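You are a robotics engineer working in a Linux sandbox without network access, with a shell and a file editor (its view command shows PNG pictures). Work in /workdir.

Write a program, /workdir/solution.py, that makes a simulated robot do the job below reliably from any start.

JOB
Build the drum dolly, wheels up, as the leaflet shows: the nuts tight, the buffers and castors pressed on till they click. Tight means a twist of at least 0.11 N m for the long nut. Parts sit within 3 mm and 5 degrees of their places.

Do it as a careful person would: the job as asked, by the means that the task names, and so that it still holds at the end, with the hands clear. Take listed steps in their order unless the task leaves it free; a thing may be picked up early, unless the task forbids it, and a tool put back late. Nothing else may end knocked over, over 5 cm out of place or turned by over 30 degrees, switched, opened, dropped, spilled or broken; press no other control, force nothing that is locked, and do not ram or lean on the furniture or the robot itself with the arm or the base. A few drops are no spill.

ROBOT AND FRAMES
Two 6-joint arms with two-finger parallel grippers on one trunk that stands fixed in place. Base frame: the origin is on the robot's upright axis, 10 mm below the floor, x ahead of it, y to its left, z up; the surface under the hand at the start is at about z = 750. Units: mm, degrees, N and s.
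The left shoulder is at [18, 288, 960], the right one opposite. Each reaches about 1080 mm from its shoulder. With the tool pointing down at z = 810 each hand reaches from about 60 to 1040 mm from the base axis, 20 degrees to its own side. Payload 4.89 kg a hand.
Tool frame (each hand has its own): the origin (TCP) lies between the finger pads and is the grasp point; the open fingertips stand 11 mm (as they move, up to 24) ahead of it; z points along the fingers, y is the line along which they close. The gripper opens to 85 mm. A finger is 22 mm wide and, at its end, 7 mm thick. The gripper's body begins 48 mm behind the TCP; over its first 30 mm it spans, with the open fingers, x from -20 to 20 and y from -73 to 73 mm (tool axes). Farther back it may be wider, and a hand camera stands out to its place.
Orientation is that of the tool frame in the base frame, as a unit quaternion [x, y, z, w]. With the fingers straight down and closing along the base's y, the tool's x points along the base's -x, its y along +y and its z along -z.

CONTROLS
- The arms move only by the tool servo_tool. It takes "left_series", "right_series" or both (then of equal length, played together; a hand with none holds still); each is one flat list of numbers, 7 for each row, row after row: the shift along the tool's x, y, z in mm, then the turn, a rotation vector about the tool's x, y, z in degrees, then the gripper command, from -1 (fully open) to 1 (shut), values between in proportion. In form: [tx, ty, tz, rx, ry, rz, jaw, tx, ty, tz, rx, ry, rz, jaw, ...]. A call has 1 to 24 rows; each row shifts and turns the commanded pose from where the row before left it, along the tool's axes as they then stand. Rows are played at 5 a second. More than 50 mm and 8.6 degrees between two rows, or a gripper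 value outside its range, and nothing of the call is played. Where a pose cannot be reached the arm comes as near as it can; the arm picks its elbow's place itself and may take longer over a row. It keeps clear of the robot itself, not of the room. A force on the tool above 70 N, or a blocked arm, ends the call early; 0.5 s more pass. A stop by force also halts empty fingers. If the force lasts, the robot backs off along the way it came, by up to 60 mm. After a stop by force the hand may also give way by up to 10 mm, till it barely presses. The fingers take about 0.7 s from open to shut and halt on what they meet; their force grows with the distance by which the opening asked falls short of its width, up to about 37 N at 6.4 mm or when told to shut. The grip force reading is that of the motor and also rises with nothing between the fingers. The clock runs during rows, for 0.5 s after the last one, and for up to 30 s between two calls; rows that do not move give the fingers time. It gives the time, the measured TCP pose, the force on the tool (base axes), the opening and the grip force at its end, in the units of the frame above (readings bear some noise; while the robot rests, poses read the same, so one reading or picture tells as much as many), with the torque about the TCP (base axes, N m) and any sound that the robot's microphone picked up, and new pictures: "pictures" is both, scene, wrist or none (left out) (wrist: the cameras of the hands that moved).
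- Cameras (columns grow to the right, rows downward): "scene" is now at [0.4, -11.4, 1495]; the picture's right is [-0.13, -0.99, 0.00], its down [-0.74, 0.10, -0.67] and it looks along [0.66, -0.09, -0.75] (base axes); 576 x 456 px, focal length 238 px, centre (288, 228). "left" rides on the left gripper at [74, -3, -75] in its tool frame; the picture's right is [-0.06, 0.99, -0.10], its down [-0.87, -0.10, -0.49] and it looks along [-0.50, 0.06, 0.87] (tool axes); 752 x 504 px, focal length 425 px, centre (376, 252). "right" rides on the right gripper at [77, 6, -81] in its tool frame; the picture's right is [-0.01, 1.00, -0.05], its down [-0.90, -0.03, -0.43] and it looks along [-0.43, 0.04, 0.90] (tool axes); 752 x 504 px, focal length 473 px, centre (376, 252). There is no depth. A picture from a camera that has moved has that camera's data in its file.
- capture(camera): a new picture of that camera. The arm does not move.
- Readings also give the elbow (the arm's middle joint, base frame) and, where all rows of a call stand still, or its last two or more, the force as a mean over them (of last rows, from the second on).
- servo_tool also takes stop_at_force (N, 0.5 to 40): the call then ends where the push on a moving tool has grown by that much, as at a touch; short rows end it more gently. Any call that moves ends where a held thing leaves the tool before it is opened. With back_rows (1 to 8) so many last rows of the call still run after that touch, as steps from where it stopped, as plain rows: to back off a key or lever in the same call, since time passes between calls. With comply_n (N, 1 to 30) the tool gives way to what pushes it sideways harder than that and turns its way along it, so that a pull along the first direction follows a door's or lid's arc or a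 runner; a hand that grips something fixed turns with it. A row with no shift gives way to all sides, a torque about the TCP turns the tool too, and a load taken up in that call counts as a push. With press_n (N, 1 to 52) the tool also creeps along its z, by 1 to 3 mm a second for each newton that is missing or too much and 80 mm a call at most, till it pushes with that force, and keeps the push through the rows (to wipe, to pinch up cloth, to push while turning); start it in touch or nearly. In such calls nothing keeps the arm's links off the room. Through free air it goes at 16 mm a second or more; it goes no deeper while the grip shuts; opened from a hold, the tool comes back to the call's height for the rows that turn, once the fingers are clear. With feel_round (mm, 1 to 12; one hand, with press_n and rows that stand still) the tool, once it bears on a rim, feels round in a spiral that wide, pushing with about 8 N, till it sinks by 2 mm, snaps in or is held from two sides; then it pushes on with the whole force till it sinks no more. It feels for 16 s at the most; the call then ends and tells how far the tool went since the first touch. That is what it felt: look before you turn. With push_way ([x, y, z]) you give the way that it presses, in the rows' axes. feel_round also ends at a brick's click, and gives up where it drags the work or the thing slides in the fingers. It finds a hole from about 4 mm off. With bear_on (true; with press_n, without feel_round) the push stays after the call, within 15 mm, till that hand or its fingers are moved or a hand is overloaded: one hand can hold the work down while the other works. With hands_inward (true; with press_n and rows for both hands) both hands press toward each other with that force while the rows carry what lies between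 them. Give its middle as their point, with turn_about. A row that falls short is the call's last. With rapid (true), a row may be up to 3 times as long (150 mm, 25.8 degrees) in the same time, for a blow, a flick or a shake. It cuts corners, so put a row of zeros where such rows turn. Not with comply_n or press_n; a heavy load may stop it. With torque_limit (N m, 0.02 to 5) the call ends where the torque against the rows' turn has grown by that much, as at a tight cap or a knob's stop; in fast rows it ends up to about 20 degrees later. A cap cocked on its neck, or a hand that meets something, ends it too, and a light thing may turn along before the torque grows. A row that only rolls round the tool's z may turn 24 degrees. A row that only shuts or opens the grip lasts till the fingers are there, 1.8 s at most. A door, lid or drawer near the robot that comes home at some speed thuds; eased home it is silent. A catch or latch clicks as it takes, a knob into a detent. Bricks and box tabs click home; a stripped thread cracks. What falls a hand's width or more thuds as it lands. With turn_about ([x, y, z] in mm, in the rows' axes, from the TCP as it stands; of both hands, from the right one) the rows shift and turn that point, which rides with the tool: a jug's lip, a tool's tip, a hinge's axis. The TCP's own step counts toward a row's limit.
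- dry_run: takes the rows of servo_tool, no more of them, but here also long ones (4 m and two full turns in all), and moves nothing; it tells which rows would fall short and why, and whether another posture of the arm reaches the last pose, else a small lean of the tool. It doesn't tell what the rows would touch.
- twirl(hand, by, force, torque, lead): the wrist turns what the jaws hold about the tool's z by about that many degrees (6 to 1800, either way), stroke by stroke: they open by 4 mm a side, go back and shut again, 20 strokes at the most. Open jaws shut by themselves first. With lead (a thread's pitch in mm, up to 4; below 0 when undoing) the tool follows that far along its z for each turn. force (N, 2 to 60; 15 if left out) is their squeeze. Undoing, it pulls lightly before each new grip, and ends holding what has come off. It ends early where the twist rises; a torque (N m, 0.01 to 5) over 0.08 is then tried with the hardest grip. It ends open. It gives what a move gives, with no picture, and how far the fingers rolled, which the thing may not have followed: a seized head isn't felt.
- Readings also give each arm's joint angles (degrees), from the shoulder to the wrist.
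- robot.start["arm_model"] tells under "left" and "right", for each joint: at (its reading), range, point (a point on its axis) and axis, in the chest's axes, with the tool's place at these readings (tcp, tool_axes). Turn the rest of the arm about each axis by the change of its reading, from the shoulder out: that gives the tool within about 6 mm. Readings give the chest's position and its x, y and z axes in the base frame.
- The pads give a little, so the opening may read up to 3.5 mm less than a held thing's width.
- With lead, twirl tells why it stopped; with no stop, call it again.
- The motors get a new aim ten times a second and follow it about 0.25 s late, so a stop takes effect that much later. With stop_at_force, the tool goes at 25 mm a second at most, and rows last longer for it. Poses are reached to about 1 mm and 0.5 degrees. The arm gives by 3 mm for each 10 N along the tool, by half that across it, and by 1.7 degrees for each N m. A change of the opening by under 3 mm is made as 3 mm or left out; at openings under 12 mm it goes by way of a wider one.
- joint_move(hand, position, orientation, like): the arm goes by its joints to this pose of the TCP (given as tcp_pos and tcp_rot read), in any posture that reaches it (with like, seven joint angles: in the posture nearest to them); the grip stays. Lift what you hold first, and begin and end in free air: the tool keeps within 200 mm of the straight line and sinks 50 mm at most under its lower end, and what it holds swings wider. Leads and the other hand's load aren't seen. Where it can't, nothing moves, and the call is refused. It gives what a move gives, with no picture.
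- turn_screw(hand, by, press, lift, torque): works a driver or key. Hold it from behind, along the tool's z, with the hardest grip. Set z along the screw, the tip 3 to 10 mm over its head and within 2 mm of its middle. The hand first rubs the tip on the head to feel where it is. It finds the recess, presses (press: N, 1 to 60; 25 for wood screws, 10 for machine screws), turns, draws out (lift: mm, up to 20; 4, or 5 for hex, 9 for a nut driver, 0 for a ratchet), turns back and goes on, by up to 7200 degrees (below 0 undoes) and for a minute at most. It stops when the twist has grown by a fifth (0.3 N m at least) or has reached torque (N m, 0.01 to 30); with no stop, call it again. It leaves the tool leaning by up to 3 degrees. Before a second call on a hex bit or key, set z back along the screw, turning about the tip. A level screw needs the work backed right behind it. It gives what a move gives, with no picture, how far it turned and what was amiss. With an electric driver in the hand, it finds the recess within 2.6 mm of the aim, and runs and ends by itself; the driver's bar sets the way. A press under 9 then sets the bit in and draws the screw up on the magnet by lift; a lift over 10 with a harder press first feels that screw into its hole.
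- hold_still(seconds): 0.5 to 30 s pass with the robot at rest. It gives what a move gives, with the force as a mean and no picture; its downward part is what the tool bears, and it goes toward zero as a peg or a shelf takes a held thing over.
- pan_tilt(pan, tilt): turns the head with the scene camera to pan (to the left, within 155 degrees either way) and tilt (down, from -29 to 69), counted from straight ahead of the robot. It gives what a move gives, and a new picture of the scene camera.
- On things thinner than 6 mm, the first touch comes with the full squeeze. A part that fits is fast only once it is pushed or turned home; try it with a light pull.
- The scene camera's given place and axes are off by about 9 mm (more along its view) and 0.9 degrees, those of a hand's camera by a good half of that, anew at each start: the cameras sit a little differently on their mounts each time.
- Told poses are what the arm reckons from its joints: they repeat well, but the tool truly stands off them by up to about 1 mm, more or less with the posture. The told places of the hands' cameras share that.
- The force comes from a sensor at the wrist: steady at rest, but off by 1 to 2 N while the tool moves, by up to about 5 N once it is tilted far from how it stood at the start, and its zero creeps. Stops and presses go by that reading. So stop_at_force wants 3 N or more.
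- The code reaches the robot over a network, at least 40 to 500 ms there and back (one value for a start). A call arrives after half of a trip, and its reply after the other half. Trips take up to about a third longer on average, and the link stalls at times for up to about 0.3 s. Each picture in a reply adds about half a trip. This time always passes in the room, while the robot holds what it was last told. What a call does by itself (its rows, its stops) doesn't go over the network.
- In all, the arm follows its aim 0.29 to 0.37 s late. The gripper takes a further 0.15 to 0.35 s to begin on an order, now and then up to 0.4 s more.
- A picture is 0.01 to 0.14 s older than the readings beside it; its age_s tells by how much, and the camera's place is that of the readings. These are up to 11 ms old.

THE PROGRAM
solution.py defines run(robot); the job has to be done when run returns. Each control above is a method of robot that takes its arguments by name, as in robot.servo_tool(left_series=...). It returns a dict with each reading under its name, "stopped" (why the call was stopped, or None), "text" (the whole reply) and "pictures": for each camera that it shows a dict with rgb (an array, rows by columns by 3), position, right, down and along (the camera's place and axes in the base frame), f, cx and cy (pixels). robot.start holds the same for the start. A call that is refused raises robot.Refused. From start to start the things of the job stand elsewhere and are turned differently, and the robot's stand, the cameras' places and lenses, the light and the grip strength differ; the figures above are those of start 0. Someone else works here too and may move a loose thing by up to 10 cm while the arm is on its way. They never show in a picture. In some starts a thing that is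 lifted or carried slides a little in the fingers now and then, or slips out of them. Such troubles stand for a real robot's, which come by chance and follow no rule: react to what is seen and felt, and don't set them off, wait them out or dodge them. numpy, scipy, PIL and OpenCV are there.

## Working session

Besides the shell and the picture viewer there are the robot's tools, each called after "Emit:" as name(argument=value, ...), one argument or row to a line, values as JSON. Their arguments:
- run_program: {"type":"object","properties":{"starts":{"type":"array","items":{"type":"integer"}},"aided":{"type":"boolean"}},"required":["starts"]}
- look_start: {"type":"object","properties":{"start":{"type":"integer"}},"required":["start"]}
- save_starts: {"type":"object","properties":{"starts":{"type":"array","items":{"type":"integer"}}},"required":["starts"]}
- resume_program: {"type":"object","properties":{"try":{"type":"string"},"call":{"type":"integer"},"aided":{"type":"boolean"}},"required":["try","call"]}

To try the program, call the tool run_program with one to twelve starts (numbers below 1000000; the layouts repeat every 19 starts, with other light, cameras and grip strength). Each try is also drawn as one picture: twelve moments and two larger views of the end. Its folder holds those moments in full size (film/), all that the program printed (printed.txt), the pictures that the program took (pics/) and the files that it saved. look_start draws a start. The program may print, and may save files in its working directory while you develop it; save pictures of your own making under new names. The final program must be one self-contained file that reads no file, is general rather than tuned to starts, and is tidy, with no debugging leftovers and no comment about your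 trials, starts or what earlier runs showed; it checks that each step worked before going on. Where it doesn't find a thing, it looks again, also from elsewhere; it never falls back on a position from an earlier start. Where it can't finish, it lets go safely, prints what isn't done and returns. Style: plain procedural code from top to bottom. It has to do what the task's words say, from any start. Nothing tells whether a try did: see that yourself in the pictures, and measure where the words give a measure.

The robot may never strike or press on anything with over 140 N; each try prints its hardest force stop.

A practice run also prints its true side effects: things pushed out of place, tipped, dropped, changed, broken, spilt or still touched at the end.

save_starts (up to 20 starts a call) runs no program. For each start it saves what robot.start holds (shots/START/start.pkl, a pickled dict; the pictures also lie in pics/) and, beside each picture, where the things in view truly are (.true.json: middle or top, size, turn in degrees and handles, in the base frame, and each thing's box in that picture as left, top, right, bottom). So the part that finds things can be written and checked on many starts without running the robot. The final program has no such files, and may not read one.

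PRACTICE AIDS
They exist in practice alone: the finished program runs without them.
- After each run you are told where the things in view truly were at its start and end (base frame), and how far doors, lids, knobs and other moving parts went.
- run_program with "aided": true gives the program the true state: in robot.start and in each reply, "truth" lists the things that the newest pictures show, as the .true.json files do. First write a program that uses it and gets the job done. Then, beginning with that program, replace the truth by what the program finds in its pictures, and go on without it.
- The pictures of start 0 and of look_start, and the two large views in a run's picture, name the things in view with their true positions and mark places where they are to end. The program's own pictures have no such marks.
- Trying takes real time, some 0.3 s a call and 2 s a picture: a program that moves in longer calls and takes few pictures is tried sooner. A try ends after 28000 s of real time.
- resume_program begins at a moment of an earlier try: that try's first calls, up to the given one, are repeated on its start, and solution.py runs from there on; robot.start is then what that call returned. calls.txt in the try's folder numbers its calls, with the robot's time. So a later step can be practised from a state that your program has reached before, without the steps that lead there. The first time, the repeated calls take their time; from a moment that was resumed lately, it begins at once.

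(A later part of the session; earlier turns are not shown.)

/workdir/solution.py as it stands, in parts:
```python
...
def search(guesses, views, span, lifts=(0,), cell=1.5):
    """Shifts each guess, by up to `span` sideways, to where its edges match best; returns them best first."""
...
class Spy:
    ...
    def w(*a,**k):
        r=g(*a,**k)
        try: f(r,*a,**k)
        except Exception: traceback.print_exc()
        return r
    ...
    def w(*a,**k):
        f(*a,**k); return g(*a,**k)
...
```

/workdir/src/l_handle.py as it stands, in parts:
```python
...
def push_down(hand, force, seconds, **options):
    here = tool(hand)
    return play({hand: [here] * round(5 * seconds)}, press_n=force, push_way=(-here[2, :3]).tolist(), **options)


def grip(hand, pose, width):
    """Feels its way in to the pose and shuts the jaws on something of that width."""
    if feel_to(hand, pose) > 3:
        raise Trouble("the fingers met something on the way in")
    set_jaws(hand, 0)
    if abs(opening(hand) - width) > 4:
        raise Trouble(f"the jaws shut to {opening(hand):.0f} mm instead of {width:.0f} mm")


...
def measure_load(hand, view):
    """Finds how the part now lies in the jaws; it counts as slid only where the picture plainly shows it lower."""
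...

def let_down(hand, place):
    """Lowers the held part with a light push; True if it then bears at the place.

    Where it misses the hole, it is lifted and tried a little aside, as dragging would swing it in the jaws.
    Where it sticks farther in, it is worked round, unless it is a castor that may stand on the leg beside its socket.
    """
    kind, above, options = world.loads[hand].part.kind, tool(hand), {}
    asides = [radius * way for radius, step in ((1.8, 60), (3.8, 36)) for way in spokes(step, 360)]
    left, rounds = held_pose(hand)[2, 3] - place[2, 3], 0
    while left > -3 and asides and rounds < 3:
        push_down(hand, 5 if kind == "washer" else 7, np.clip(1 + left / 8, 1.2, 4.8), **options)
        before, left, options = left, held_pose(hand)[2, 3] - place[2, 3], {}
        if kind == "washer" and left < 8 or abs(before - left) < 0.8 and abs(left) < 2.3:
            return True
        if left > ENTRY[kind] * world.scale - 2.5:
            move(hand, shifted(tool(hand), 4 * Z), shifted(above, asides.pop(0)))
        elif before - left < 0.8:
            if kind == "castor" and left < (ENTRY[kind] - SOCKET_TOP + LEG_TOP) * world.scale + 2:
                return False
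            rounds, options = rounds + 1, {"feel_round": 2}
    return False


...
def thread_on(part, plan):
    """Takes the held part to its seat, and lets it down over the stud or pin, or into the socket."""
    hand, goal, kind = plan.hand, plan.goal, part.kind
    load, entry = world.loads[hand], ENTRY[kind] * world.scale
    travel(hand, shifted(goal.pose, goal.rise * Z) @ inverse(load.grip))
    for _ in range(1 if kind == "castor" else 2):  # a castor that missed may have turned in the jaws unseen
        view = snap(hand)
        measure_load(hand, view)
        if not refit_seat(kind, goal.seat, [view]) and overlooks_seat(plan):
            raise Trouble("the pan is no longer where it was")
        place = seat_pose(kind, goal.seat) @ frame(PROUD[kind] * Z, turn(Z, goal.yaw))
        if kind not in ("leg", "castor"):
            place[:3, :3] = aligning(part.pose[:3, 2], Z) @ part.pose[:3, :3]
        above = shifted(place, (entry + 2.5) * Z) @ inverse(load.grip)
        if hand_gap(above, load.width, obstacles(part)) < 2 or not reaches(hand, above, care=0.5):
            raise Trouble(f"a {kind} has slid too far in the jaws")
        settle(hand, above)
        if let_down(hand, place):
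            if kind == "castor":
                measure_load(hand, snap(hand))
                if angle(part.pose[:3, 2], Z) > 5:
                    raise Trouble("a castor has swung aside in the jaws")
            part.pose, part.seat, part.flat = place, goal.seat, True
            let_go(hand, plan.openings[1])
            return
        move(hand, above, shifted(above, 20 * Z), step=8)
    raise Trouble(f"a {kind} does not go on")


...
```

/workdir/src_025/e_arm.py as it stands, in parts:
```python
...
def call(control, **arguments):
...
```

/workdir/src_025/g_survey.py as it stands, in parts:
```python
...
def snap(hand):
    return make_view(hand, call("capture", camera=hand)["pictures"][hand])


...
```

```bash
cd /workdir; for s in 326 320; do f=runs/029_start$s/printed.txt; echo == $s; grep -n "TROUBLE" $f | cut -c1-150; for n in $(grep -n "castor does not go on last" $f | cut -d: -f1 | head -1); do echo; sed -n "$((n-12)),${n}p" $f | grep -v "refit True.*castor\|inspect" | cut -c1-230; done; done; grep -n "^STEM\|STEM *[,=]" src/b_shapes.py | head -3; sed -n 1,12p src/k_grasp.py
```

```text
== 326
197:#355 t1046 !!! TROUBLE the left hand was stopped: stopped in row 13 (left hand): the held thing left the tool; the commanded pose is now the measu
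275:#523 t1584 !!! TROUBLE a nut does not go on last fit 0.77 ['mount_one', 'advance', 'thread_on']
== 320
200:#341 t1163 !!! TROUBLE the left hand was stopped: stopped in row 4 (left hand): the held thing left the tool; the commanded pose is now the measur
213:#414 t1329 !!! TROUBLE the left hand was stopped: stopped in row 5 (left hand): the held thing left the tool; the commanded pose is now the measur
226:#489 t1500 !!! TROUBLE the left hand was stopped: stopped in row 3 (left hand): the held thing left the tool; the commanded pose is now the measur
239:#561 t1675 !!! TROUBLE the left hand was stopped: stopped in row 19 (left hand): the held thing left the tool; the commanded pose is now the measu
312:#712 t2207 !!! TROUBLE a nut does not go on last fit 0.76 ['mount_one', 'advance', 'thread_on']
326:#786 t2386 !!! TROUBLE a nut could not be taken from where it lay last fit 0.76 ['mount_one', 'advance']
475:#1083 t3240 !!! TROUBLE a castor does not go on last fit 0.70 ['mount_one', 'advance', 'thread_on']

#1065 t3184 push 7 3.4s {} [797.   77.6 857.5] F[1.5 0.6 4.5] w41.0
#1067 t3191 push 7 3.4s {} [799.5  78.8 857.7] F[ 0.9 -0.3  5.1] w41.0
#1069 t3197 push 7 3.4s {} [799.1  80.8 857.6] F[ 1.5 -0.8  6.5] w41.0
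#1071 t3203 push 7 3.4s {} [797.9  82.7 857.8] F[ 2.4 -0.5  5.4] w41.0
#1073 t3209 push 7 3.5s {} [795.1  83.  857.8] F[ 2.4 -0.8  7.2] w41.0
#1075 t3215 push 7 3.5s {} [792.5  81.4 857.7] F[2.6 0.2 7.1] w41.0
#1077 t3222 push 7 3.4s {} [791.8  79.3 857.6] F[1.9 0.1 5.4] w41.0
#1079 t3228 push 7 3.4s {} [793.1  75.  853.8] F[-0.5 -3.6  6.1] w41.0
#1080 t3232 push 7 3.0s {} [793.1  75.  853.8] F[-0.6 -3.6  5.9] w41.0
      [1081 servo_tool t=3234.3] {'stopped': 'stopped in row 8 (right hand): it sank and bears again, or is held from two sides; the commanded pose is now t', 'the right tool went since the first touch': [-0.5, -0.3, -6.7]}
#1081 t3234 push 7 3.0s {'feel_round': 2} [792.6  74.9 847.1] F[1.5 0.7 0.1] w41.0
#1082 t3238 push 7 2.1s {} [792.5  75.  847. ] F[ 1.2 -0.1  4.9] w41.0
#1083 t3240 !!! TROUBLE a castor does not go on last fit 0.70 ['mount_one', 'advance', 'thread_on']
57:WASHER_TOP, NUT_HALF, BUFFER_TOP, STEM = 3.0, 14.0, 20.5, 19.6
# ---------------------------------------------------------------- choosing a grasp

def spokes(step, half_turn=180):
    return [turn(Z, degrees) @ X for degrees in range(0, half_turn, step)]


# Where the jaws can pinch each kind: (point, direction of closing, width, best depth from the fingertips, cost).
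PINCHES = {
    "leg": [([x, 0, 9], Y, 26, 6, abs(x - 11) / 8) for x in (11, -4, 26, -20, 42, -34, 54)]
           + [([x, 0, 8], Z, 16, 7, 5 + abs(x - 11) / 8) for x in (11, -10)],
    "washer": [([0, 0, 1.5], way, 26, depth, cost) for way in spokes(15) for depth, cost in ((4.5, 0), (0.6, 8))],
    "nut": [([0, 0, 2], way, 17 if k % 2 else 19.5, 8, 0 if k % 2 else 1) for k, way in enumerate(spokes(30))]
```

```bash
cd /workdir; f=runs/029_start314/printed.txt; sed -n 445,800p $f | grep -v "push 7\|stock\|castor \[.*|\|stopped" | cut -c1-235 | head -64
```

```text
#1013 t2539    refit True 0.68 0.68 2 pan [584.7  77.6 775.2] yaw 6.7 tilt 0.0 TRUE d=[ 0.7 -0.4  0.2] dz=[-0.3 -0.3] yaw -83.0 tilt 0
#1013 t2539 seated 0.73 [ 0.2 -0.4  1. ] buffer [457.5  62.3 784.8] yaw 35.6 tilt 0.0 TRUE ?
#1016 t2544    refit True 0.72 0.72 1 buffer [457.7  62.5 784.8] yaw 35.6 tilt 0.0 TRUE ?
      [1018 servo_tool t=2547.1] {'heard': 'snap'}
#1018 t2547 push 12 1.0s {} [457.4  62.7 819.3] F[-3.8  2.9  9.6] w0.0
#1023 t2553    refit True 0.70 0.70 2 pan [584.7  77.3 775.2] yaw 6.7 tilt 0.0 TRUE d=[ 0.7 -0.7  0.2] dz=[-0.3 -0.3] yaw -83.0 tilt 0
#1023 t2553 seated 0.74 [-0.1 -0.4 -0.1] buffer [457.3  62.1 783.8] yaw 35.0 tilt 0.0 TRUE ?
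#1023 t2553 === DONE buffer 2 real 3132
A buffer is on.
#1028 t2564    refit True 0.57 0.57 2 castor [ 557.5 -127.1  757.2] yaw 67.8 tilt 94.0 TRUE ?
#1028 t2564 inspect castor [ 557.5 -127.1  757.2] yaw 67.8 tilt 94.0 TRUE ?
#1028 t2564 plan right seat 0 yaw 0 cost 12.4 lean 45 width 42.0 [56. 56.] point in tool [-4.  -0.  15.7]
#1032 t2571    refit True 0.65 0.65 2 pan [583.6  77.7 775.2] yaw 6.6 tilt 0.0 TRUE d=[-0.4 -0.3  0.2] dz=[-0.3 -0.3] yaw -83.0 tilt 0
#1032 t2571    refit True 0.71 0.71 2 leg [636.8 144.4 785.7] yaw 51.6 tilt 0.0 TRUE d=[-1.2  0.4 -0.3] dz=[0.1 0.3] yaw 52.0 tilt 0
#1035 t2578    refit True 0.62 0.62 1 castor [ 557.7 -126.8  757.2] yaw 68.1 tilt 94.0 TRUE ?
#1038 t2584 grip [ 582.7 -133.8  770.3] F[-2.8 -1.6  0.4] w42.0 wanted [ 582.7 -133.6  769.8] 42.0
#1042 t2592 load w42.0 moved [-0.1 -0.2 -0.1] turn [-0.2  0.   0.2] scores 0.63 0.62 by  castor [670.2 183.  858.5] yaw 51.4 tilt 0.4 TRUE ?
#1042 t2592    refit True 0.51 0.51 1 pan [583.8  77.9 775.2] yaw 6.7 tilt 0.0 TRUE d=[-0.2 -0.1  0.2] dz=[-0.3 -0.3] yaw -83.0 tilt 0
#1042 t2592    refit True 0.66 0.65 1 leg [637.  144.7 785.7] yaw 51.6 tilt 0.0 TRUE d=[-1.   0.7 -0.3] dz=[0.1 0.3] yaw 52.0 tilt 0
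#1044 t2596 settle [658.2 196.2 864. ] F[2.8 0.9 6. ] w42.0 off [-0.2  0.4  0.1] [ 0.2 -0.1  0.1]
#1077 t2694 !!! TROUBLE a castor does not go on last fit 0.65 ['mount_one', 'advance', 'thread_on']
Setback: a castor does not go on
#1113 t2745    refit True 0.64 0.64 9 pan [584.4  77.2 775.2] yaw 6.6 tilt 0.0 TRUE d=[ 0.4 -0.8  0.2] dz=[-0.3 -0.3] yaw -83.0 tilt 0
#1143 t2839    refit True 0.56 0.56 2 castor [ 630.  -204.1  756.6] yaw -158.4 tilt 94.5 TRUE ?
#1143 t2839 inspect castor [ 630.  -204.1  756.6] yaw -158.4 tilt 94.5 TRUE ?
#1143 t2839 plan right seat 0 yaw 0 cost 15.0 lean 38 width 42.0 [56. 56.] point in tool [-8.  -0.  12.7]
#1147 t2846    refit True 0.66 0.66 2 pan [583.8  77.6 775.2] yaw 6.7 tilt 0.0 TRUE d=[-0.2 -0.4  0.2] dz=[-0.3 -0.3] yaw -83.0 tilt 0
#1147 t2846    refit True 0.71 0.71 2 leg [637.  144.4 785.7] yaw 51.6 tilt 0.0 TRUE d=[-1.   0.4 -0.3] dz=[0.1 0.3] yaw 52.0 tilt 0
#1151 t2856    refit True 0.60 0.60 1 castor [ 629.8 -204.3  756.6] yaw -158.1 tilt 94.5 TRUE ?
#1154 t2861 grip [ 619.6 -187.5  770.6] F[1.4 0.8 6.2] w42.0 wanted [ 620.  -187.8  770.1] 42.0
#1158 t2873 load w42.0 moved [-0.3  0.2 -0.2] turn [-0.3  0.   0.4] scores 0.61 0.60 by  castor [669.3 183.3 860.1] yaw 51.3 tilt 0.6 TRUE ?
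#1158 t2873    refit True 0.47 0.48 1 pan [582.9  77.7 775.2] yaw 7.1 tilt 0.0 TRUE d=[-1.1 -0.3  0.2] dz=[-0.3 -0.3] yaw -83.0 tilt 0
#1158 t2873    refit True 0.74 0.74 1 leg [636.3 145.3 785.7] yaw 51.5 tilt 0.0 TRUE d=[-1.7  1.3 -0.3] dz=[0.1 0.3] yaw 52.0 tilt 0
#1159 t2876 settle [657.1 195.9 857.4] F[2.5 0.9 7. ] w42.0 off [-0.1 -0.5  0.2] [-0.2  0.2 -0.3]
#1192 t2981 !!! TROUBLE a castor does not go on last fit 0.74 ['mount_one', 'advance', 'thread_on']
Setback: a castor does not go on
#1229 t3037    refit True 0.63 0.63 9 pan [584.4  77.2 775.2] yaw 6.7 tilt 0.0 TRUE d=[ 0.4 -0.8  0.2] dz=[-0.3 -0.3] yaw -83.0 tilt 0
#1263 t3146    refit True 0.55 0.55 2 castor [ 675.2 -307.3  756.6] yaw 164.8 tilt 93.7 TRUE d=[-0.8 -0.3 -0.4] dz=[ 1.7 -1.7] yaw 164.0 tilt 94
#1263 t3146    refit True 0.82 0.82 2 block [ 712.3 -192.4  757.1] yaw 98.8 tilt 0.0 
#1263 t3146 inspect castor [ 675.2 -307.3  756.6] yaw 164.8 tilt 93.7 TRUE d=[-0.8 -0.3 -0.4] dz=[ 1.7 -1.7] yaw 164.0 tilt 94
#1263 t3146 plan right seat None yaw None cost 12.2 lean 0 width 29.4 [38.4 38.4] point in tool [ 4. -0. 16.]
#1266 t3163    refit True 0.67 0.68 1 castor [ 675.2 -307.2  756.6] yaw 164.8 tilt 93.7 TRUE d=[-0.8 -0.2 -0.4] dz=[ 1.7 -1.7] yaw 164.0 tilt 94
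#1269 t3168 grip [ 680.1 -326.2  774. ] F[ 1.2 -1.9  2. ] w29.2 wanted [ 679.5 -326.3  773.5] 29.4
#1279 t3188    refit True 0.59 0.59 2 castor [ 570.2 -278.8  756.5] yaw -89.1 tilt 94.5 TRUE d=[-0.8  0.2 -0.5] dz=[ 1.3 -1.6] yaw -90.0 tilt 94
#1279 t3188 inspect castor [ 570.2 -278.8  756.5] yaw -89.1 tilt 94.5 TRUE d=[-0.8  0.2 -0.5] dz=[ 1.3 -1.6] yaw -90.0 tilt 94
#1279 t3188 plan right seat 2 yaw 0 cost 13.7 lean 45 width 42.0 [56. 56.] point in tool [ 4.   0.  15.7]
#1282 t3194    refit True 0.53 0.53 1 castor [ 570.2 -278.7  756.5] yaw -88.8 tilt 94.5 TRUE d=[-0.8  0.3 -0.5] dz=[ 1.3 -1.6] yaw -90.0 tilt 94
#1285 t3199 grip [ 544.6 -281.5  768.8] F[ 3.3 -1.5  4.4] w42.0 wanted [ 544.5 -282.1  769.1] 42.0
#1289 t3210 load w42.0 moved [ 0. -0. -0.] turn [-0. -0. -0.] scores 0.44 0.48 by  castor [500.8 -29.7 859.1] yaw -128.4 tilt 0.1 TRUE d=[-1.2  0.3  0.1] dz=[ 0.5 -0.3] yaw -129.0 tilt 1
#1289 t3210    refit True 0.63 0.63 1 pan [584.3  77.3 775.2] yaw 6.8 tilt 0.0 TRUE d=[ 0.3 -0.7  0.2] dz=[-0.3 -0.3] yaw -83.0 tilt 0
#1289 t3210    refit True 0.62 0.62 1 leg [532.   10.3 785.7] yaw -128.2 tilt 0.0 TRUE d=[ 0.  -0.7 -0.3] dz=[0.1 0.3] yaw -129.0 tilt 0
#1292 t3215 settle [511.  -40.2 863.8] F[-2.2 -2.4 -1.2] w42.0 off [ 0.6 -0.1 -0.1] [ 0.3 -0.1 -0.1]
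#1295 t3221 load w42.0 moved [-0.  -0.1  0. ] turn [-0. -0. -0.] scores 0.44 0.49 by  castor [500.4 -28.3 817.2] yaw -128.0 tilt 0.7 TRUE d=[-1.6  0.7  0.2] dz=[-0.4 -0.2] yaw -128.0 tilt 1
#1301 t3230    refit True 0.58 0.58 2 pan [583.7  77.4 775.2] yaw 6.7 tilt 0.0 TRUE d=[-0.3 -0.6  0.2] dz=[-0.3 -0.3] yaw -83.0 tilt 0
#1301 t3230    refit True 0.62 0.62 2 leg [531.6  10.7 785.7] yaw -128.7 tilt 0.0 TRUE d=[-0.4 -0.3 -0.3] dz=[0.1 0.3] yaw -129.0 tilt 0
#1301 t3230 seated 0.48 [ 0.2 -1.1 -0.1] castor [500.5 -29.6 816.3] yaw -128.3 tilt 0.0 TRUE d=[-0.5 -0.6 -0.7] dz=[-1.3 -1.1] yaw -128.0 tilt 0
#1304 t3235    refit True 0.46 0.47 1 castor [500.2 -29.1 816.3] yaw -128.2 tilt 0.0 TRUE d=[-0.8 -0.1 -0.7] dz=[-1.3 -1.1] yaw -128.0 tilt 0
#1306 t3239 push 12 1.0s {} [498.6 -31.7 878.5] F[-0.3 -2.9  8.8] w0.0
#1307 t3241 push 24 1.0s {} [498.6 -31.6 878.1] F[-3.5 -5.4 23.3] w0.0
      [1308 servo_tool t=3242.3] {'heard': 'snap'}
#1308 t3242 push 36 1.0s {} [498.4 -31.6 876.8] F[-5.6 -7.  35. ] w0.0
#1313 t3248    refit True 0.62 0.62 2 pan [583.3  77.2 775.2] yaw 6.7 tilt 0.0 TRUE d=[-0.7 -0.8  0.2] dz=[-0.3 -0.3] yaw -83.0 tilt 0
#1313 t3248    refit True 0.72 0.72 2 leg [531.3  10.6 785.7] yaw -128.6 tilt 0.0 TRUE d=[-0.7 -0.4 -0.3] dz=[0.1 0.3] yaw -129.0 tilt 0
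#1313 t3248 seated 0.45 [-0.1 -0.8 -1. ] castor [500.  -29.4 816.3] yaw -128.3 tilt 0.0 TRUE d=[-1.  -0.4  0.3] dz=[-0.3  0.9] yaw -128.0 tilt 0
```

```bash
cd /workdir; f=runs/029_start320/printed.txt; sed -n 445,462p $f | cut -c1-235; echo; sed -n 228,252p runs/029_start314/printed.txt | cut -c1-215 | grep -v "push 7"; ls runs/029_start314/ | grep "load_castor"; sed -n 12,30p src/k_grasp.py
```

```text
A buffer is on.
#1035 t3102    refit True 0.65 0.65 2 castor [ 586.5 -255.4  753.3] yaw 63.4 tilt 93.5 TRUE ?
#1035 t3102 inspect castor [ 586.5 -255.4  753.3] yaw 63.4 tilt 93.5 TRUE ?
#1035 t3102 plan right seat 0 yaw 0 cost 12.2 lean 45 width 41.1 [55.1 55.1] point in tool [-4.   0.  15.8]
#1039 t3109    refit True 0.71 0.71 2 pan [716.8 -32.3 770.6] yaw 4.4 tilt 0.0 TRUE d=[ 0.8 -0.3 -0.4] dz=[-0.3 -0.6] yaw -86.0 tilt 0
#1039 t3109    refit True 0.75 0.75 2 leg [771.9  30.4 780.9] yaw 49.0 tilt 0.0 TRUE d=[-0.1 -0.6 -0.1] dz=[-0.5 -0.8] yaw 49.0 tilt 0
#1043 t3122    refit True 0.64 0.64 1 castor [ 585.9 -254.9  753.3] yaw 63.5 tilt 93.5 TRUE ?
#1046 t3128 grip [ 610.4 -264.1  765.8] F[-0.9 -0.3  3.5] w41.3 wanted [ 609.9 -263.9  766.3] 41.1
#1050 t3138 load w41.0 moved [0.6 0.3 0.6] turn [-0.3 -0.   0.3] scores 0.51 0.51 by  castor [804.7  66.9 853.4] yaw 49.0 tilt 0.4 TRUE ?
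#1050 t3138    refit True 0.57 0.57 1 pan [716.9 -32.3 770.6] yaw 4.4 tilt 0.0 TRUE d=[ 0.9 -0.3 -0.4] dz=[-0.3 -0.6] yaw -86.0 tilt 0
#1050 t3138    refit True 0.69 0.70 1 leg [772.1  30.6 780.9] yaw 48.9 tilt 0.0 TRUE d=[ 0.1 -0.4 -0.1] dz=[-0.5 -0.8] yaw 49.0 tilt 0
#1052 t3143 settle [796.   79.  859.6] F[ 1.8  0.3 -1.1] w41.0 off [0.4 0.  0.1] [ 0.3 -0.2  0.3]
#1053 t3147 push 7 3.7s {} [796.1  79.2 857.4] F[ 1.7 -0.7  7.3] w41.0
#1055 t3154 push 7 3.4s {} [797.3  79.7 857.4] F[ 0.1 -0.2  7.7] w41.0
#1057 t3160 push 7 3.4s {} [796.8  79.8 857.8] F[ 1.9 -0.4  5.4] w41.0
#1059 t3166 push 7 3.4s {} [795.6  80.9 857.6] F[ 2.3 -0.7  6.2] w41.0
#1061 t3172 push 7 3.4s {} [794.6  79.4 857.7] F[1.8 0.  6.4] w41.0
#1063 t3178 push 7 3.4s {} [794.3  76.8 857.2] F[2.  0.  5.7] w41.0

#421 t1249 load w20.4 moved [-0.1  0.1 -0. ] turn [ 0. -0. -0.] scores 0.78 0.78 by  nut [524.2 123.8 843.7] yaw 81.7 tilt 0.3 TRUE ?
#421 t1249    refit True 0.38 0.38 1 pan [583.3  76.9 775.2] yaw 6.8 tilt 0.0 TRUE d=[-0.7 -1.1  0.2] dz=[-0.3 -0.3] yaw -83.0 tilt 0
#421 t1249    refit True 0.46 0.46 1 leg [516.  129.3 785.7] yaw 141.3 tilt 0.0 TRUE d=[-1.  -0.7 -0.3] dz=[0.1 0.3] yaw 141.0 tilt 0
#422 t1252 settle [505.6 126.5 828.2] F[3.2 1.4 5.5] w20.4 off [0.3 0.4 0.5] [ 0.1  0.3 -0.2]
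#455 t1320 !!! TROUBLE a nut does not go on last fit 0.46 ['mount_one', 'advance', 'thread_on']
d1042_load_castor.jpg
d1158_load_castor.jpg
d1289_load_castor.jpg
d1295_load_castor.jpg
d1331_load_castor.jpg
d1453_load_castor.jpg
d1568_load_castor.jpg
d1687_load_castor.jpg
d1884_load_castor.jpg
d2002_load_castor.jpg
d2191_load_castor.jpg
    "nut": [([0, 0, 2], way, 17 if k % 2 else 19.5, 8, 0 if k % 2 else 1) for k, way in enumerate(spokes(30))]
           + [([0, 0, 0], Z, 28, 6, 4)],
    "buffer": [([0, 0, 12], way, 43.2, 9, 0) for way in spokes(15)],
    "castor": [(WHEEL, turn(Y, degrees) @ X, 40, 10, abs(degrees) / 8) for degrees in range(-45, 76, 15)]
              + [(WHEEL, Y, 23.1, 10, 0), ([6, 0, 21], Y, 23.1, 8, 2), ([2, 0, 14], Y, 25, 8, 4)]
              + [([0, 0, 4.5], way, 28, 8, 8) for way in spokes(30)]
              + [([5.3, 0, 25.5], turn(Y, 36.7) @ Z, 61, 10, 9), ([16, 0, 27], Z, 54, 10, 9),
                 ([7.9, 0, 17], turn(Y, 12) @ Z, 75, 10, 11)]
              + [([0, 0, -13], way, 10, 6, 16) for way in spokes(30)],
}

# The farthest that the fingers may lean from straight down.
MAX_LEAN = 62


def clear_of(pose, by):
    """The pose drawn back, as nearly upward as the jaws allow."""
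    return shifted(pose, by * unit(Z - pose[2, 1] * pose[:3, 1]))
```

```bash
cd /workdir; python - <<'E'
import glob,re,numpy as np,collections
rows=[]
for f in sorted(glob.glob('runs/0[12]*_start*/printed.txt')):
    L=open(f).read().split('\n'); kind=None
    for i,l in enumerate(L):
        m=re.search(r' load w.* by  (\w+)',l)
        if m: kind=m.group(1)
        m=re.search(r' settle .*F\[([^\]]*)\]',l)
        if m:
            fz=float(m.group(1).split()[2]); n=0; bad=False
            for k in L[i+1:i+45]:
                if ' push ' in k: n+=1
                elif 'does not go on' in k: bad=True; break
                elif k.startswith('      ['): continue
                else: break
            rows.append((fz,n,bad,kind,f.split('/')[1]))
print(len(rows))
for lo,hi in [(-20,-6),(-6,-4),(-4,-2),(-2,0),(0,2),(2,3),(3,4),(4,5),(5,6),(6,9),(9,80)]:
    R=[r for r in rows if lo<=r[0]<hi]
    if R: print(lo,hi,len(R),'pushes %.1f'%np.mean([r[1] for r in R]),'many',sum(r[1]>8 for r in R),'bad',sum(r[2] for r in R),dict(collections.Counter(r[4][4:] for r in R).most_common(4)) if lo>=4 or hi<=-4 else '')
E
sed -n 1,120p src/e_arm.py | grep -n "def call" -A22; grep -n "def snap" -A10 solution.py; grep -n "def play" -A32 solution.py; grep -n "def travel" -A25 solution.py; grep -n "^def move" -A10 solution.py
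```

```text
1459
-6 -4 7 pushes 2.0 many 0 bad 0 {'start3': 2, 'start9': 1, 'start15': 1, 'start18': 1}
-4 -2 72 pushes 2.7 many 2 bad 1 
-2 0 766 pushes 2.0 many 2 bad 12 
0 2 540 pushes 1.9 many 0 bad 6 
2 3 29 pushes 2.7 many 0 bad 2 
3 4 24 pushes 4.6 many 2 bad 2 
4 5 4 pushes 7.0 many 1 bad 0 {'start11': 1, 'start7': 1, 'start2': 1, 'start314': 1}
5 6 4 pushes 13.2 many 3 bad 2 {'start314': 3, 'start5': 1}
6 9 13 pushes 14.2 many 11 bad 10 {'start314': 9, 'start56': 2, 'start5': 1, 'start14': 1}
7:def call(control, **arguments):
8-    try:
9-        reply = getattr(world.robot, control)(**arguments)
10-    except world.robot.Refused as refusal:
11-        raise Trouble(f"{control} was refused: {refusal}") from None
12-    if "left_tcp_pos" in reply:
13-        world.reading = reply
14-    world.clicks += any(sound in str(reply.get("heard")) for sound in ("snap", "click"))
15-    return reply
16-
17-
18-def tool(hand):
19-    reading = world.reading
20-    return frame(reading[hand + "_tcp_pos"], Rotation.from_quat(reading[hand + "_tcp_rot"]).as_matrix())
21-
22-
23-def opening(hand):
24-    return world.reading[hand + "_width"]
25-
26-
27-def joint_angles(hand):
28-    return np.array(world.reading[hand + "_joint angles"])
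29-
707:def snap(hand):
708-    return make_view(hand, call("capture", camera=hand)["pictures"][hand])
709-
710-
711-def survey_pose(hand, x, y, z, yaw, pitch, roll):
712-    return frame((x, SIDE[hand] * y, z), pointing(SIDE[hand] * yaw, pitch, SIDE[hand] * roll))
713-
714-
715-def survey_views(afresh):
716-    """Pictures from all stations; with `afresh`, from somewhat beside them."""
717-    views = []
456:def play(paths, **options):
457-    """Moves each hand along its poses, one row each; the lists are equally long."""
458-    rows = {}
459-    for hand, path in paths.items():
460-        jaw = float(np.clip(1 - world.jaws[hand] / 42.5, -1, 1))
461-        rows[hand] = [[*(inverse(a) @ b)[:3, 3].round(3), *turn_between(a, b).round(3), jaw]
462-                      for a, b in zip([tool(hand), *path], path)]
463-    for first in range(0, max(map(len, rows.values())), 24):
464-        reply = call("servo_tool", **options, **{hand + "_series": np.ravel(series[first:first + 24]).tolist()
465-                                                 for hand, series in rows.items()})
466-        if reply["stopped"]:
467-            break
468-    return reply
469-
470-
471-def follow_path(hand, waypoints, step=45.0, rest=2, **options):
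472-    path = [tool(hand)]
473-    for pose in waypoints:
474-        path += line(path[-1], pose, step)
475-    return play({hand: path[1:] + path[-1:] * rest}, **options)
476-
477-
478-def move(hand, *waypoints, step=45.0, rest=2):
479-    """A move through free air, which nothing should stop."""
480-    reply = follow_path(hand, waypoints, step, rest)
481-    if reply["stopped"]:
482-        raise Trouble(f"the {hand} hand was stopped: {reply['stopped']}")
483-
484-
485-def set_jaws(hand, width):
486-    world.jaws[hand] = width
487-    return play({hand: [tool(hand)] * 2})
488-
676:def travel(hand, goal):
677-    """Takes the hand to the goal by a clear way, once the other hand is out of it."""
678-    park(OTHER[hand])
679-    go(hand, goal)
680-
681-
682-def by_nearness(spot):
683-    """Both hands, the handier one for this spot first; the one that is already out has a head start."""
684-    return sorted(HANDS, key=lambda hand: length(spot - world.arms[hand].points[0])
685-                  - 120 * (length(tool(hand)[:3, 3] - rest_pose(hand)[:3, 3]) > 30))
686-
687-
688-# ---------------------------------------------------------------- pictures and the cameras' mounts
689-
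690-# Tool poses of the left hand (x, y, z, yaw, pitch, roll) from which it sees its half of the bench,
691-# all well above it. The right hand mirrors them.
692-SURVEY = [(600, 170, 1080, 0, -25, 0), (600, 400, 1070, 20, -15, 10), (690, 420, 1060, 10, 12, 0),
693-          (700, 200, 1070, -15, 10, -10), (680, 260, 1040, -70, -10, 0), (680, 330, 1000, 70, -20, 0),
694-          (560, 320, 950, 0, 0, -20), (560, 170, 950, -60, 10, 0), (570, 300, 950, 0, -25, 0)]
695-
696-
697-def make_view(hand, picture):
698-    axes = Rotation.from_matrix(np.array([picture["right"], picture["down"], picture["along"]]).T).as_matrix()
699-    told, rgb = frame(picture["position"], axes), np.asarray(picture["rgb"], np.uint8)
700-    width = opening(hand)
701-    fingers = [Record(shape=FINGER, scale=1.0, pose=tool(hand) @ frame(axes=turn(Z, half_turn))
478:def move(hand, *waypoints, step=45.0, rest=2):
479-    """A move through free air, which nothing should stop."""
480-    reply = follow_path(hand, waypoints, step, rest)
481-    if reply["stopped"]:
482-        raise Trouble(f"the {hand} hand was stopped: {reply['stopped']}")
483-
484-
485-def set_jaws(hand, width):
486-    world.jaws[hand] = width
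487-    return play({hand: [tool(hand)] * 2})
488-
```

```bash
cd /workdir; cp -r src src_028; cat src/*.py > data/solution_028.py; python - <<'E'
p='src/l_handle.py'; s=open(p).read()
def rep(a,b):
    global s
    assert s.count(a)==1,a
    s=s.replace(a,b)
rep('''def grip(hand, pose, width):''','''def force_zero(hand):
    """The upward force that the wrist's sensor reads in free air; it creeps, and changes with the tool's tilt."""
    return float(np.clip(call("hold_still", seconds=0.5)[hand + "_force"][2], -3, 15))


def grip(hand, pose, width):''')
rep('''def let_down(hand, place):
    """Lowers the held part with a light push; True if it then bears at the place.
''','''def let_down(hand, place, zero):
    """Lowers the held part with a light push over the sensor's zero; True if it then bears at the place.
''')
rep('push_down(hand, 5 if kind == "washer" else 7, np.clip','push_down(hand, zero + (5 if kind == "washer" else 7), np.clip')
rep('''        view = snap(hand)
        measure_load(hand, view)
        if not refit_seat''','''        zero, view = force_zero(hand), snap(hand)
        measure_load(hand, view)
        if not refit_seat''')
rep('if let_down(hand, place):','if let_down(hand, place, zero):')
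open(p,'w').write(s)
E
diff -r src_028 src; grep -n "let_down" dev/*.py; ./mk.sh 14; echo; echo "force stops in traced runs:"; grep -h -B1 -A1 "above 70\|70 N" runs/0[12]*_start*/printed.txt | cut -c1-170 | tail -40
```

```text
diff -r src_028/l_handle.py src/l_handle.py
21a22,26
> def force_zero(hand):
>     """The upward force that the wrist's sensor reads in free air; it creeps, and changes with the tool's tilt."""
>     return float(np.clip(call("hold_still", seconds=0.5)[hand + "_force"][2], -3, 15))
> 
> 
125,126c130,131
< def let_down(hand, place):
<     """Lowers the held part with a light push; True if it then bears at the place.
---
> def let_down(hand, place, zero):
>     """Lowers the held part with a light push over the sensor's zero; True if it then bears at the place.
135c140
<         push_down(hand, 5 if kind == "washer" else 7, np.clip(1 + left / 8, 1.2, 4.8), **options)
---
>         push_down(hand, zero + (5 if kind == "washer" else 7), np.clip(1 + left / 8, 1.2, 4.8), **options)
170c175
<         view = snap(hand)
---
>         zero, view = force_zero(hand), snap(hand)
181c186
<         if let_down(hand, place):
---
>         if let_down(hand, place, zero):

force stops in traced runs:
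   truth buffer [633.0, -145.0, 777.0] 165.0 0 [767.0, 787.0]
--
CALL 41
   [42 servo_tool t=335.7] {'stops so far': '1, the hardest at 70 N'}
   [43 servo_tool t=337.4] {'stops so far': '1, the hardest at 70 N'}
   [45 servo_tool t=340.2] {'stops so far': '1, the hardest at 70 N'}
buffer 0.76 [ 619.2  -239.91  738.49] 0.9027726891157172
   [47 servo_tool t=342.7] {'stops so far': '1, the hardest at 70 N'}
   [48 servo_tool t=344.4] {'stops so far': '1, the hardest at 70 N'}
   [49 servo_tool t=346.2] {'stops so far': '1, the hardest at 70 N'}
   [50 servo_tool t=348.5] {'stops so far': '1, the hardest at 70 N'}
#50 grip [ 618.4 -239.6  767.4] F [-0.3, -0.4, 0.9] M [0.05, -0.05, -0.01] w 43.2 36.0 t 348.5
   [51 servo_tool t=350.2] {'stops so far': '1, the hardest at 70 N'}
#51 lift [ 618.8 -239.7  817.7] F [0.1, -0.1, -0.7] M [0.0, 0.01, -0.03] w 43.2 36.6 t 350.2
--
[ 621.37 -239.65  795.91]
   [53 servo_tool t=353.2] {'stops so far': '1, the hardest at 70 N'}
   [54 servo_tool t=354.5] {'stops so far': '1, the hardest at 70 N'}
   [55 servo_tool t=355.8] {'stops so far': '1, the hardest at 70 N'}
   [56 servo_tool t=357.1] {'stops so far': '1, the hardest at 70 N'}
   [57 servo_tool t=358.4] {'stops so far': '1, the hardest at 70 N'}
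exact [ 0.01 -0.47  0.62]
   [59 servo_tool t=377.4] {'the right tool went since the first touch': [-0.3, -0.4, 0.0], 'stops so far': '1, the hardest at 70 N'}
#59 feel [514.6 -18.3 796.9] F [-1.6, 4.7, 6.5] M [0.14, -0.04, 0.01] w 43.2 36.5 t 377.4
--
head pan, tilt: [-0.8, 48.7]
stops so far: 1, the hardest at 70 N
bottom 27.15805894818368
   truth buffer [516.0, -18.0, 778.0] -108.0 0 [768.0, 789.0]
   [61 servo_tool t=379.5] {'stops so far': '1, the hardest at 70 N'}
   [62 servo_tool t=381.2] {'stops so far': '1, the hardest at 70 N'}
   truth buffer [516.0, -18.0, 778.0] -108.0 0 [768.0, 789.0]
--
#631 t1854 push 24 1.0s {} [724.2   1.2 881.1] F[-0.1  2.7 24.5] w0.0
      [632 servo_tool t=1855.4] {'stopped': 'stopped in row 3 (right hand): the force on the tool passed its limit at 70 N (the readings are from after the', 'heard': 'sn
#632 t1855 push 36 1.0s {} [724.9   1.3 880.7] F[-1.7 -0.9  3.1] w0.0
--
#781 t2370 inspect nut [885.4 335.7 749.3] yaw -94.2 tilt 90.0 TRUE d=[0.4 0.7 0.3] dz=[ 4.6 -3.9] yaw 86.0 tilt 90
#781 t2370 NUDGE ('left', array([913. , 343.1, 770.4]), array([-30.9,  -8.3,   0. ]))
#786 t2386 !!! TROUBLE a nut could not be taken from where it lay last fit 0.76 ['mount_one', 'advance']
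```

Emit:
run_program(
  starts=[314,56],
)

```text
start 314: the program ran to its end; ended at 2305 s after 921 calls; force stops 0; side effects: none; picture: runs/030_start314/film.png
truly, at the start (base frame, mm): dolly pan middle [584.0, 77.0, 775.0], turned -83.0 degrees; dolly leg middle [511.0, 255.0, 756.0], turned 18.0 degrees; thick washer middle [600.0, 472.0, 762.0], turned 93.0 degrees; dolly leg middle [421.0, 336.0, 756.0], turned -83.0 degrees; thick washer middle [610.0, 410.0, 762.0], turned -91.0 degrees; dolly leg middle [735.0, 452.0, 756.0], turned -20.0 degrees; thick washer middle [616.0, 347.0, 762.0], turned -86.0 degrees; dolly leg middle [449.0, 460.0, 756.0], turned 172.0 degrees; thick washer middle [621.0, 285.0, 762.0], turned 97.0 degrees; long nut middle [683.0, 361.0, 753.0], turned 158.0 degrees; swivel castor middle [873.0, -169.0, 757.0], turned -64.0 degrees; round buffer middle [523.0, -239.0, 754.0], turned -28.0 degrees; long nut middle [544.0, 467.0, 753.0], turned -137.0 degrees; swivel castor middle [676.0, -307.0, 757.0], turned 164.0 degrees; round buffer middle [501.0, -352.0, 754.0], turned -153.0 degrees; long nut middle [789.0, 373.0, 753.0], turned 48.0 degrees
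truly, at the end (base frame, mm): dolly pan middle [584.0, 78.0, 775.0], turned -83.0 degrees; dolly leg middle [636.0, 145.0, 786.0], turned 52.0 degrees; thick washer middle [525.0, 124.0, 791.0], turned 85.0 degrees; dolly leg middle [651.0, 25.0, 786.0], turned -38.0 degrees; thick washer middle [538.0, 17.0, 791.0], turned -98.0 degrees; dolly leg middle [531.0, 10.0, 786.0], turned -128.0 degrees; thick washer middle [631.0, 137.0, 791.0], turned -92.0 degrees; dolly leg middle [517.0, 130.0, 786.0], turned 142.0 degrees; thick washer middle [644.0, 32.0, 791.0], turned 89.0 degrees; long nut middle [537.0, 18.0, 808.0], turned -87.0 degrees; swivel castor middle [691.0, -6.0, 816.0], turned -38.0 degrees; round buffer middle [568.0, 205.0, 784.0], turned 13.0 degrees; long nut middle [643.0, 31.0, 808.0], turned -37.0 degrees; swivel castor middle [500.0, -30.0, 816.0], turned -128.0 degrees; round buffer middle [600.0, -50.0, 784.0], turned -149.0 degrees; long nut middle [630.0, 137.0, 808.0], turned -65.0 degrees
                                                                                                                                                                                                                                                                                                                                                                                                                                                                                                                                                                                                                                                                                                                                                                                                                                                                                                                                                                                                                                                                                                                                                                                                                                                                                                                                                                                                               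                                                                                                                                                                                                                                                                                                                                                                                                                                                                                                                                                                                                                                                                                                                                                                                                                                                                                                                                                                                                                                                                                                                                                
#921 t2305 END troubles 2 real 2991

start 56: the program ran to its end; ended at 2281 s after 869 calls; force stops 0; side effects: none; picture: runs/030_start56/film.png
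truly, at the start (base frame, mm): dolly pan middle [675.0, -34.0, 777.0], turned -85.0 degrees; dolly leg middle [660.0, 185.0, 760.0], turned -5.0 degrees; thick washer middle [824.0, 371.0, 767.0], turned 85.0 degrees; dolly leg middle [667.0, 266.0, 760.0], turned -178.0 degrees; thick washer middle [820.0, 316.0, 767.0], turned 85.0 degrees; dolly leg middle [668.0, 349.0, 760.0], turned -144.0 degrees; thick washer middle [815.0, 260.0, 767.0], turned 85.0 degrees; dolly leg middle [952.0, 363.0, 760.0], turned -82.0 degrees; thick washer middle [811.0, 205.0, 767.0], turned 85.0 degrees; long nut middle [807.0, 148.0, 757.0], turned -21.0 degrees; swivel castor middle [599.0, -286.0, 761.0], turned -138.0 degrees; round buffer middle [544.0, -420.0, 758.0], turned -74.0 degrees; long nut middle [764.0, 343.0, 757.0], turned -70.0 degrees; swivel castor middle [771.0, -474.0, 761.0], turned -121.0 degrees; round buffer middle [676.0, -415.0, 758.0], turned -178.0 degrees; long nut middle [558.0, 240.0, 757.0], turned 37.0 degrees
truly, at the end (base frame, mm): dolly pan middle [674.0, -31.0, 777.0], turned -85.0 degrees; dolly leg middle [733.0, -80.0, 787.0], turned -39.0 degrees; thick washer middle [620.0, 13.0, 792.0], turned 76.0 degrees; dolly leg middle [624.0, -92.0, 787.0], turned -129.0 degrees; thick washer middle [630.0, -84.0, 792.0], turned 77.0 degrees; dolly leg middle [614.0, 19.0, 787.0], turned 141.0 degrees; thick washer middle [718.0, 22.0, 792.0], turned 75.0 degrees; dolly leg middle [724.0, 29.0, 787.0], turned 50.0 degrees; long nut middle [718.0, 22.0, 807.0], turned 162.0 degrees; swivel castor middle [595.0, -127.0, 815.0], turned -130.0 degrees; round buffer middle [662.0, 86.0, 786.0], turned -69.0 degrees; long nut middle [630.0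, -84.0, 807.0], turned -78.0 degrees; swivel castor middle [769.0, -109.0, 815.0], turned -39.0 degrees; round buffer middle [557.0, -42.0, 786.0], turned -175.0 degrees; long nut middle [727.0, -75.0, 807.0], turned -78.0 degrees; swivel castor middle [753.0, 64.0, 815.0], turned 50.0 degrees
                                                                                                                                                                                                                                                                                                                                                                                                                                                                                                                                                                                                                                                                                                                                                                                                                                                                                                                                                                                                                                                                                                                                                                                                                                                                                                                                                                                                                                                                                                                                                                                                                                                                                                                                                                                                                                                                                                                                                                                                                                                                                                                                                                                        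                                                                                                                                                                                                                                                                                                                                                                       
#869 t2281 END troubles 1 real 3084
```

```bash
cd /workdir; for s in 314 56; do f=runs/030_start$s/printed.txt; echo == $s; grep "TROUBLE\|dolly is\|Not done" $f | cut -c1-170; done; python - <<'E'
import glob,re
for f in sorted(glob.glob('runs/030_start*/printed.txt')):
    L=open(f).read().split('\n'); out=[]
    for i,l in enumerate(L):
        m=re.search(r' load w.* by  (\w+)',l)
        if m: kind=m.group(1)
        m=re.search(r' settle .*F\[([^\]]*)\]',l)
        if m:
            P=[]
            for k in L[i+1:i+45]:
                if ' push ' in k: P.append(float(k.split()[3]))
                elif k.startswith('      ['): continue
                else: break
            out.append('%s z%s p%.1f x%d'%(kind[:3],m.group(1).split()[2],P[0],len(P)))
    print(f,'; '.join(out))
E
cat src/*.py > solution.py; cp solution.py data/solution_031.py; cp -r src src_031; python -c "import solution"; awk 'length>120' solution.py | wc -l; grep -c "TRACE\|pickle\|truth" solution.py; md5sum solution.py
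```

```text
== 314
#112 t238 !!! TROUBLE the fingers met something on the way in last fit 0.80 ['mount_one', 'advance', 'pick', 'grip']
#543 t1585 !!! TROUBLE the right hand was stopped: stopped in row 8 (right hand): the held thing left the tool; the commanded pose is now the measured one last fit 0.79 [
The dolly is built.
== 56
#704 t1936 !!! TROUBLE a castor does not go on last fit 0.84 ['mount_one', 'advance', 'thread_on']
The dolly is built.
runs/030_start314/printed.txt leg z-1.3 p5.1 x2; leg z-2. p5.2 x2; leg z-1.8 p5.2 x2; leg z-1.8 p5.3 x2; was z-0.3 p4.6 x1; was z-0.4 p4.5 x1; was z-0.5 p4.4 x1; was z-0.4 p4.6 x1; nut z0.4 p7.4 x2; nut z0. p7.0 x2; nut z-0.1 p6.8 x2; nut z5.1 p12.1 x2; buf z0.3 p6.9 x2; buf z0.5 p7.2 x2; buf z0.5 p7.1 x2; buf z-1.7 p5.2 x2; cas z6.3 p13.1 x2; cas z0.2 p6.9 x3; cas z-2. p4.9 x2; cas z5.9 p12.6 x6
runs/030_start56/printed.txt leg z-0.7 p5.8 x2; leg z-1. p5.7 x2; leg z-1.4 p5.9 x2; leg z-0.9 p5.9 x2; was z-0.2 p4.9 x1; was z0.1 p4.7 x1; was z0.1 p4.7 x1; was z-0.1 p4.9 x1; nut z-1.6 p5.0 x2; nut z5.7 p12.7 x2; nut z-2.3 p4.9 x2; nut z1.8 p8.2 x2; buf z-0.8 p6.1 x2; buf z-1.1 p6.0 x2; buf z-1. p6.3 x2; buf z-1.3 p6.0 x2; cas z-1.8 p5.6 x2; cas z-2.1 p4.6 x2; cas z-2.2 p5.4 x7; cas z-1.9 p4.9 x2; cas z-2.2 p4.6 x5
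0
0
1c64febdc029a040e3ab85cb0751a021  solution.py
```

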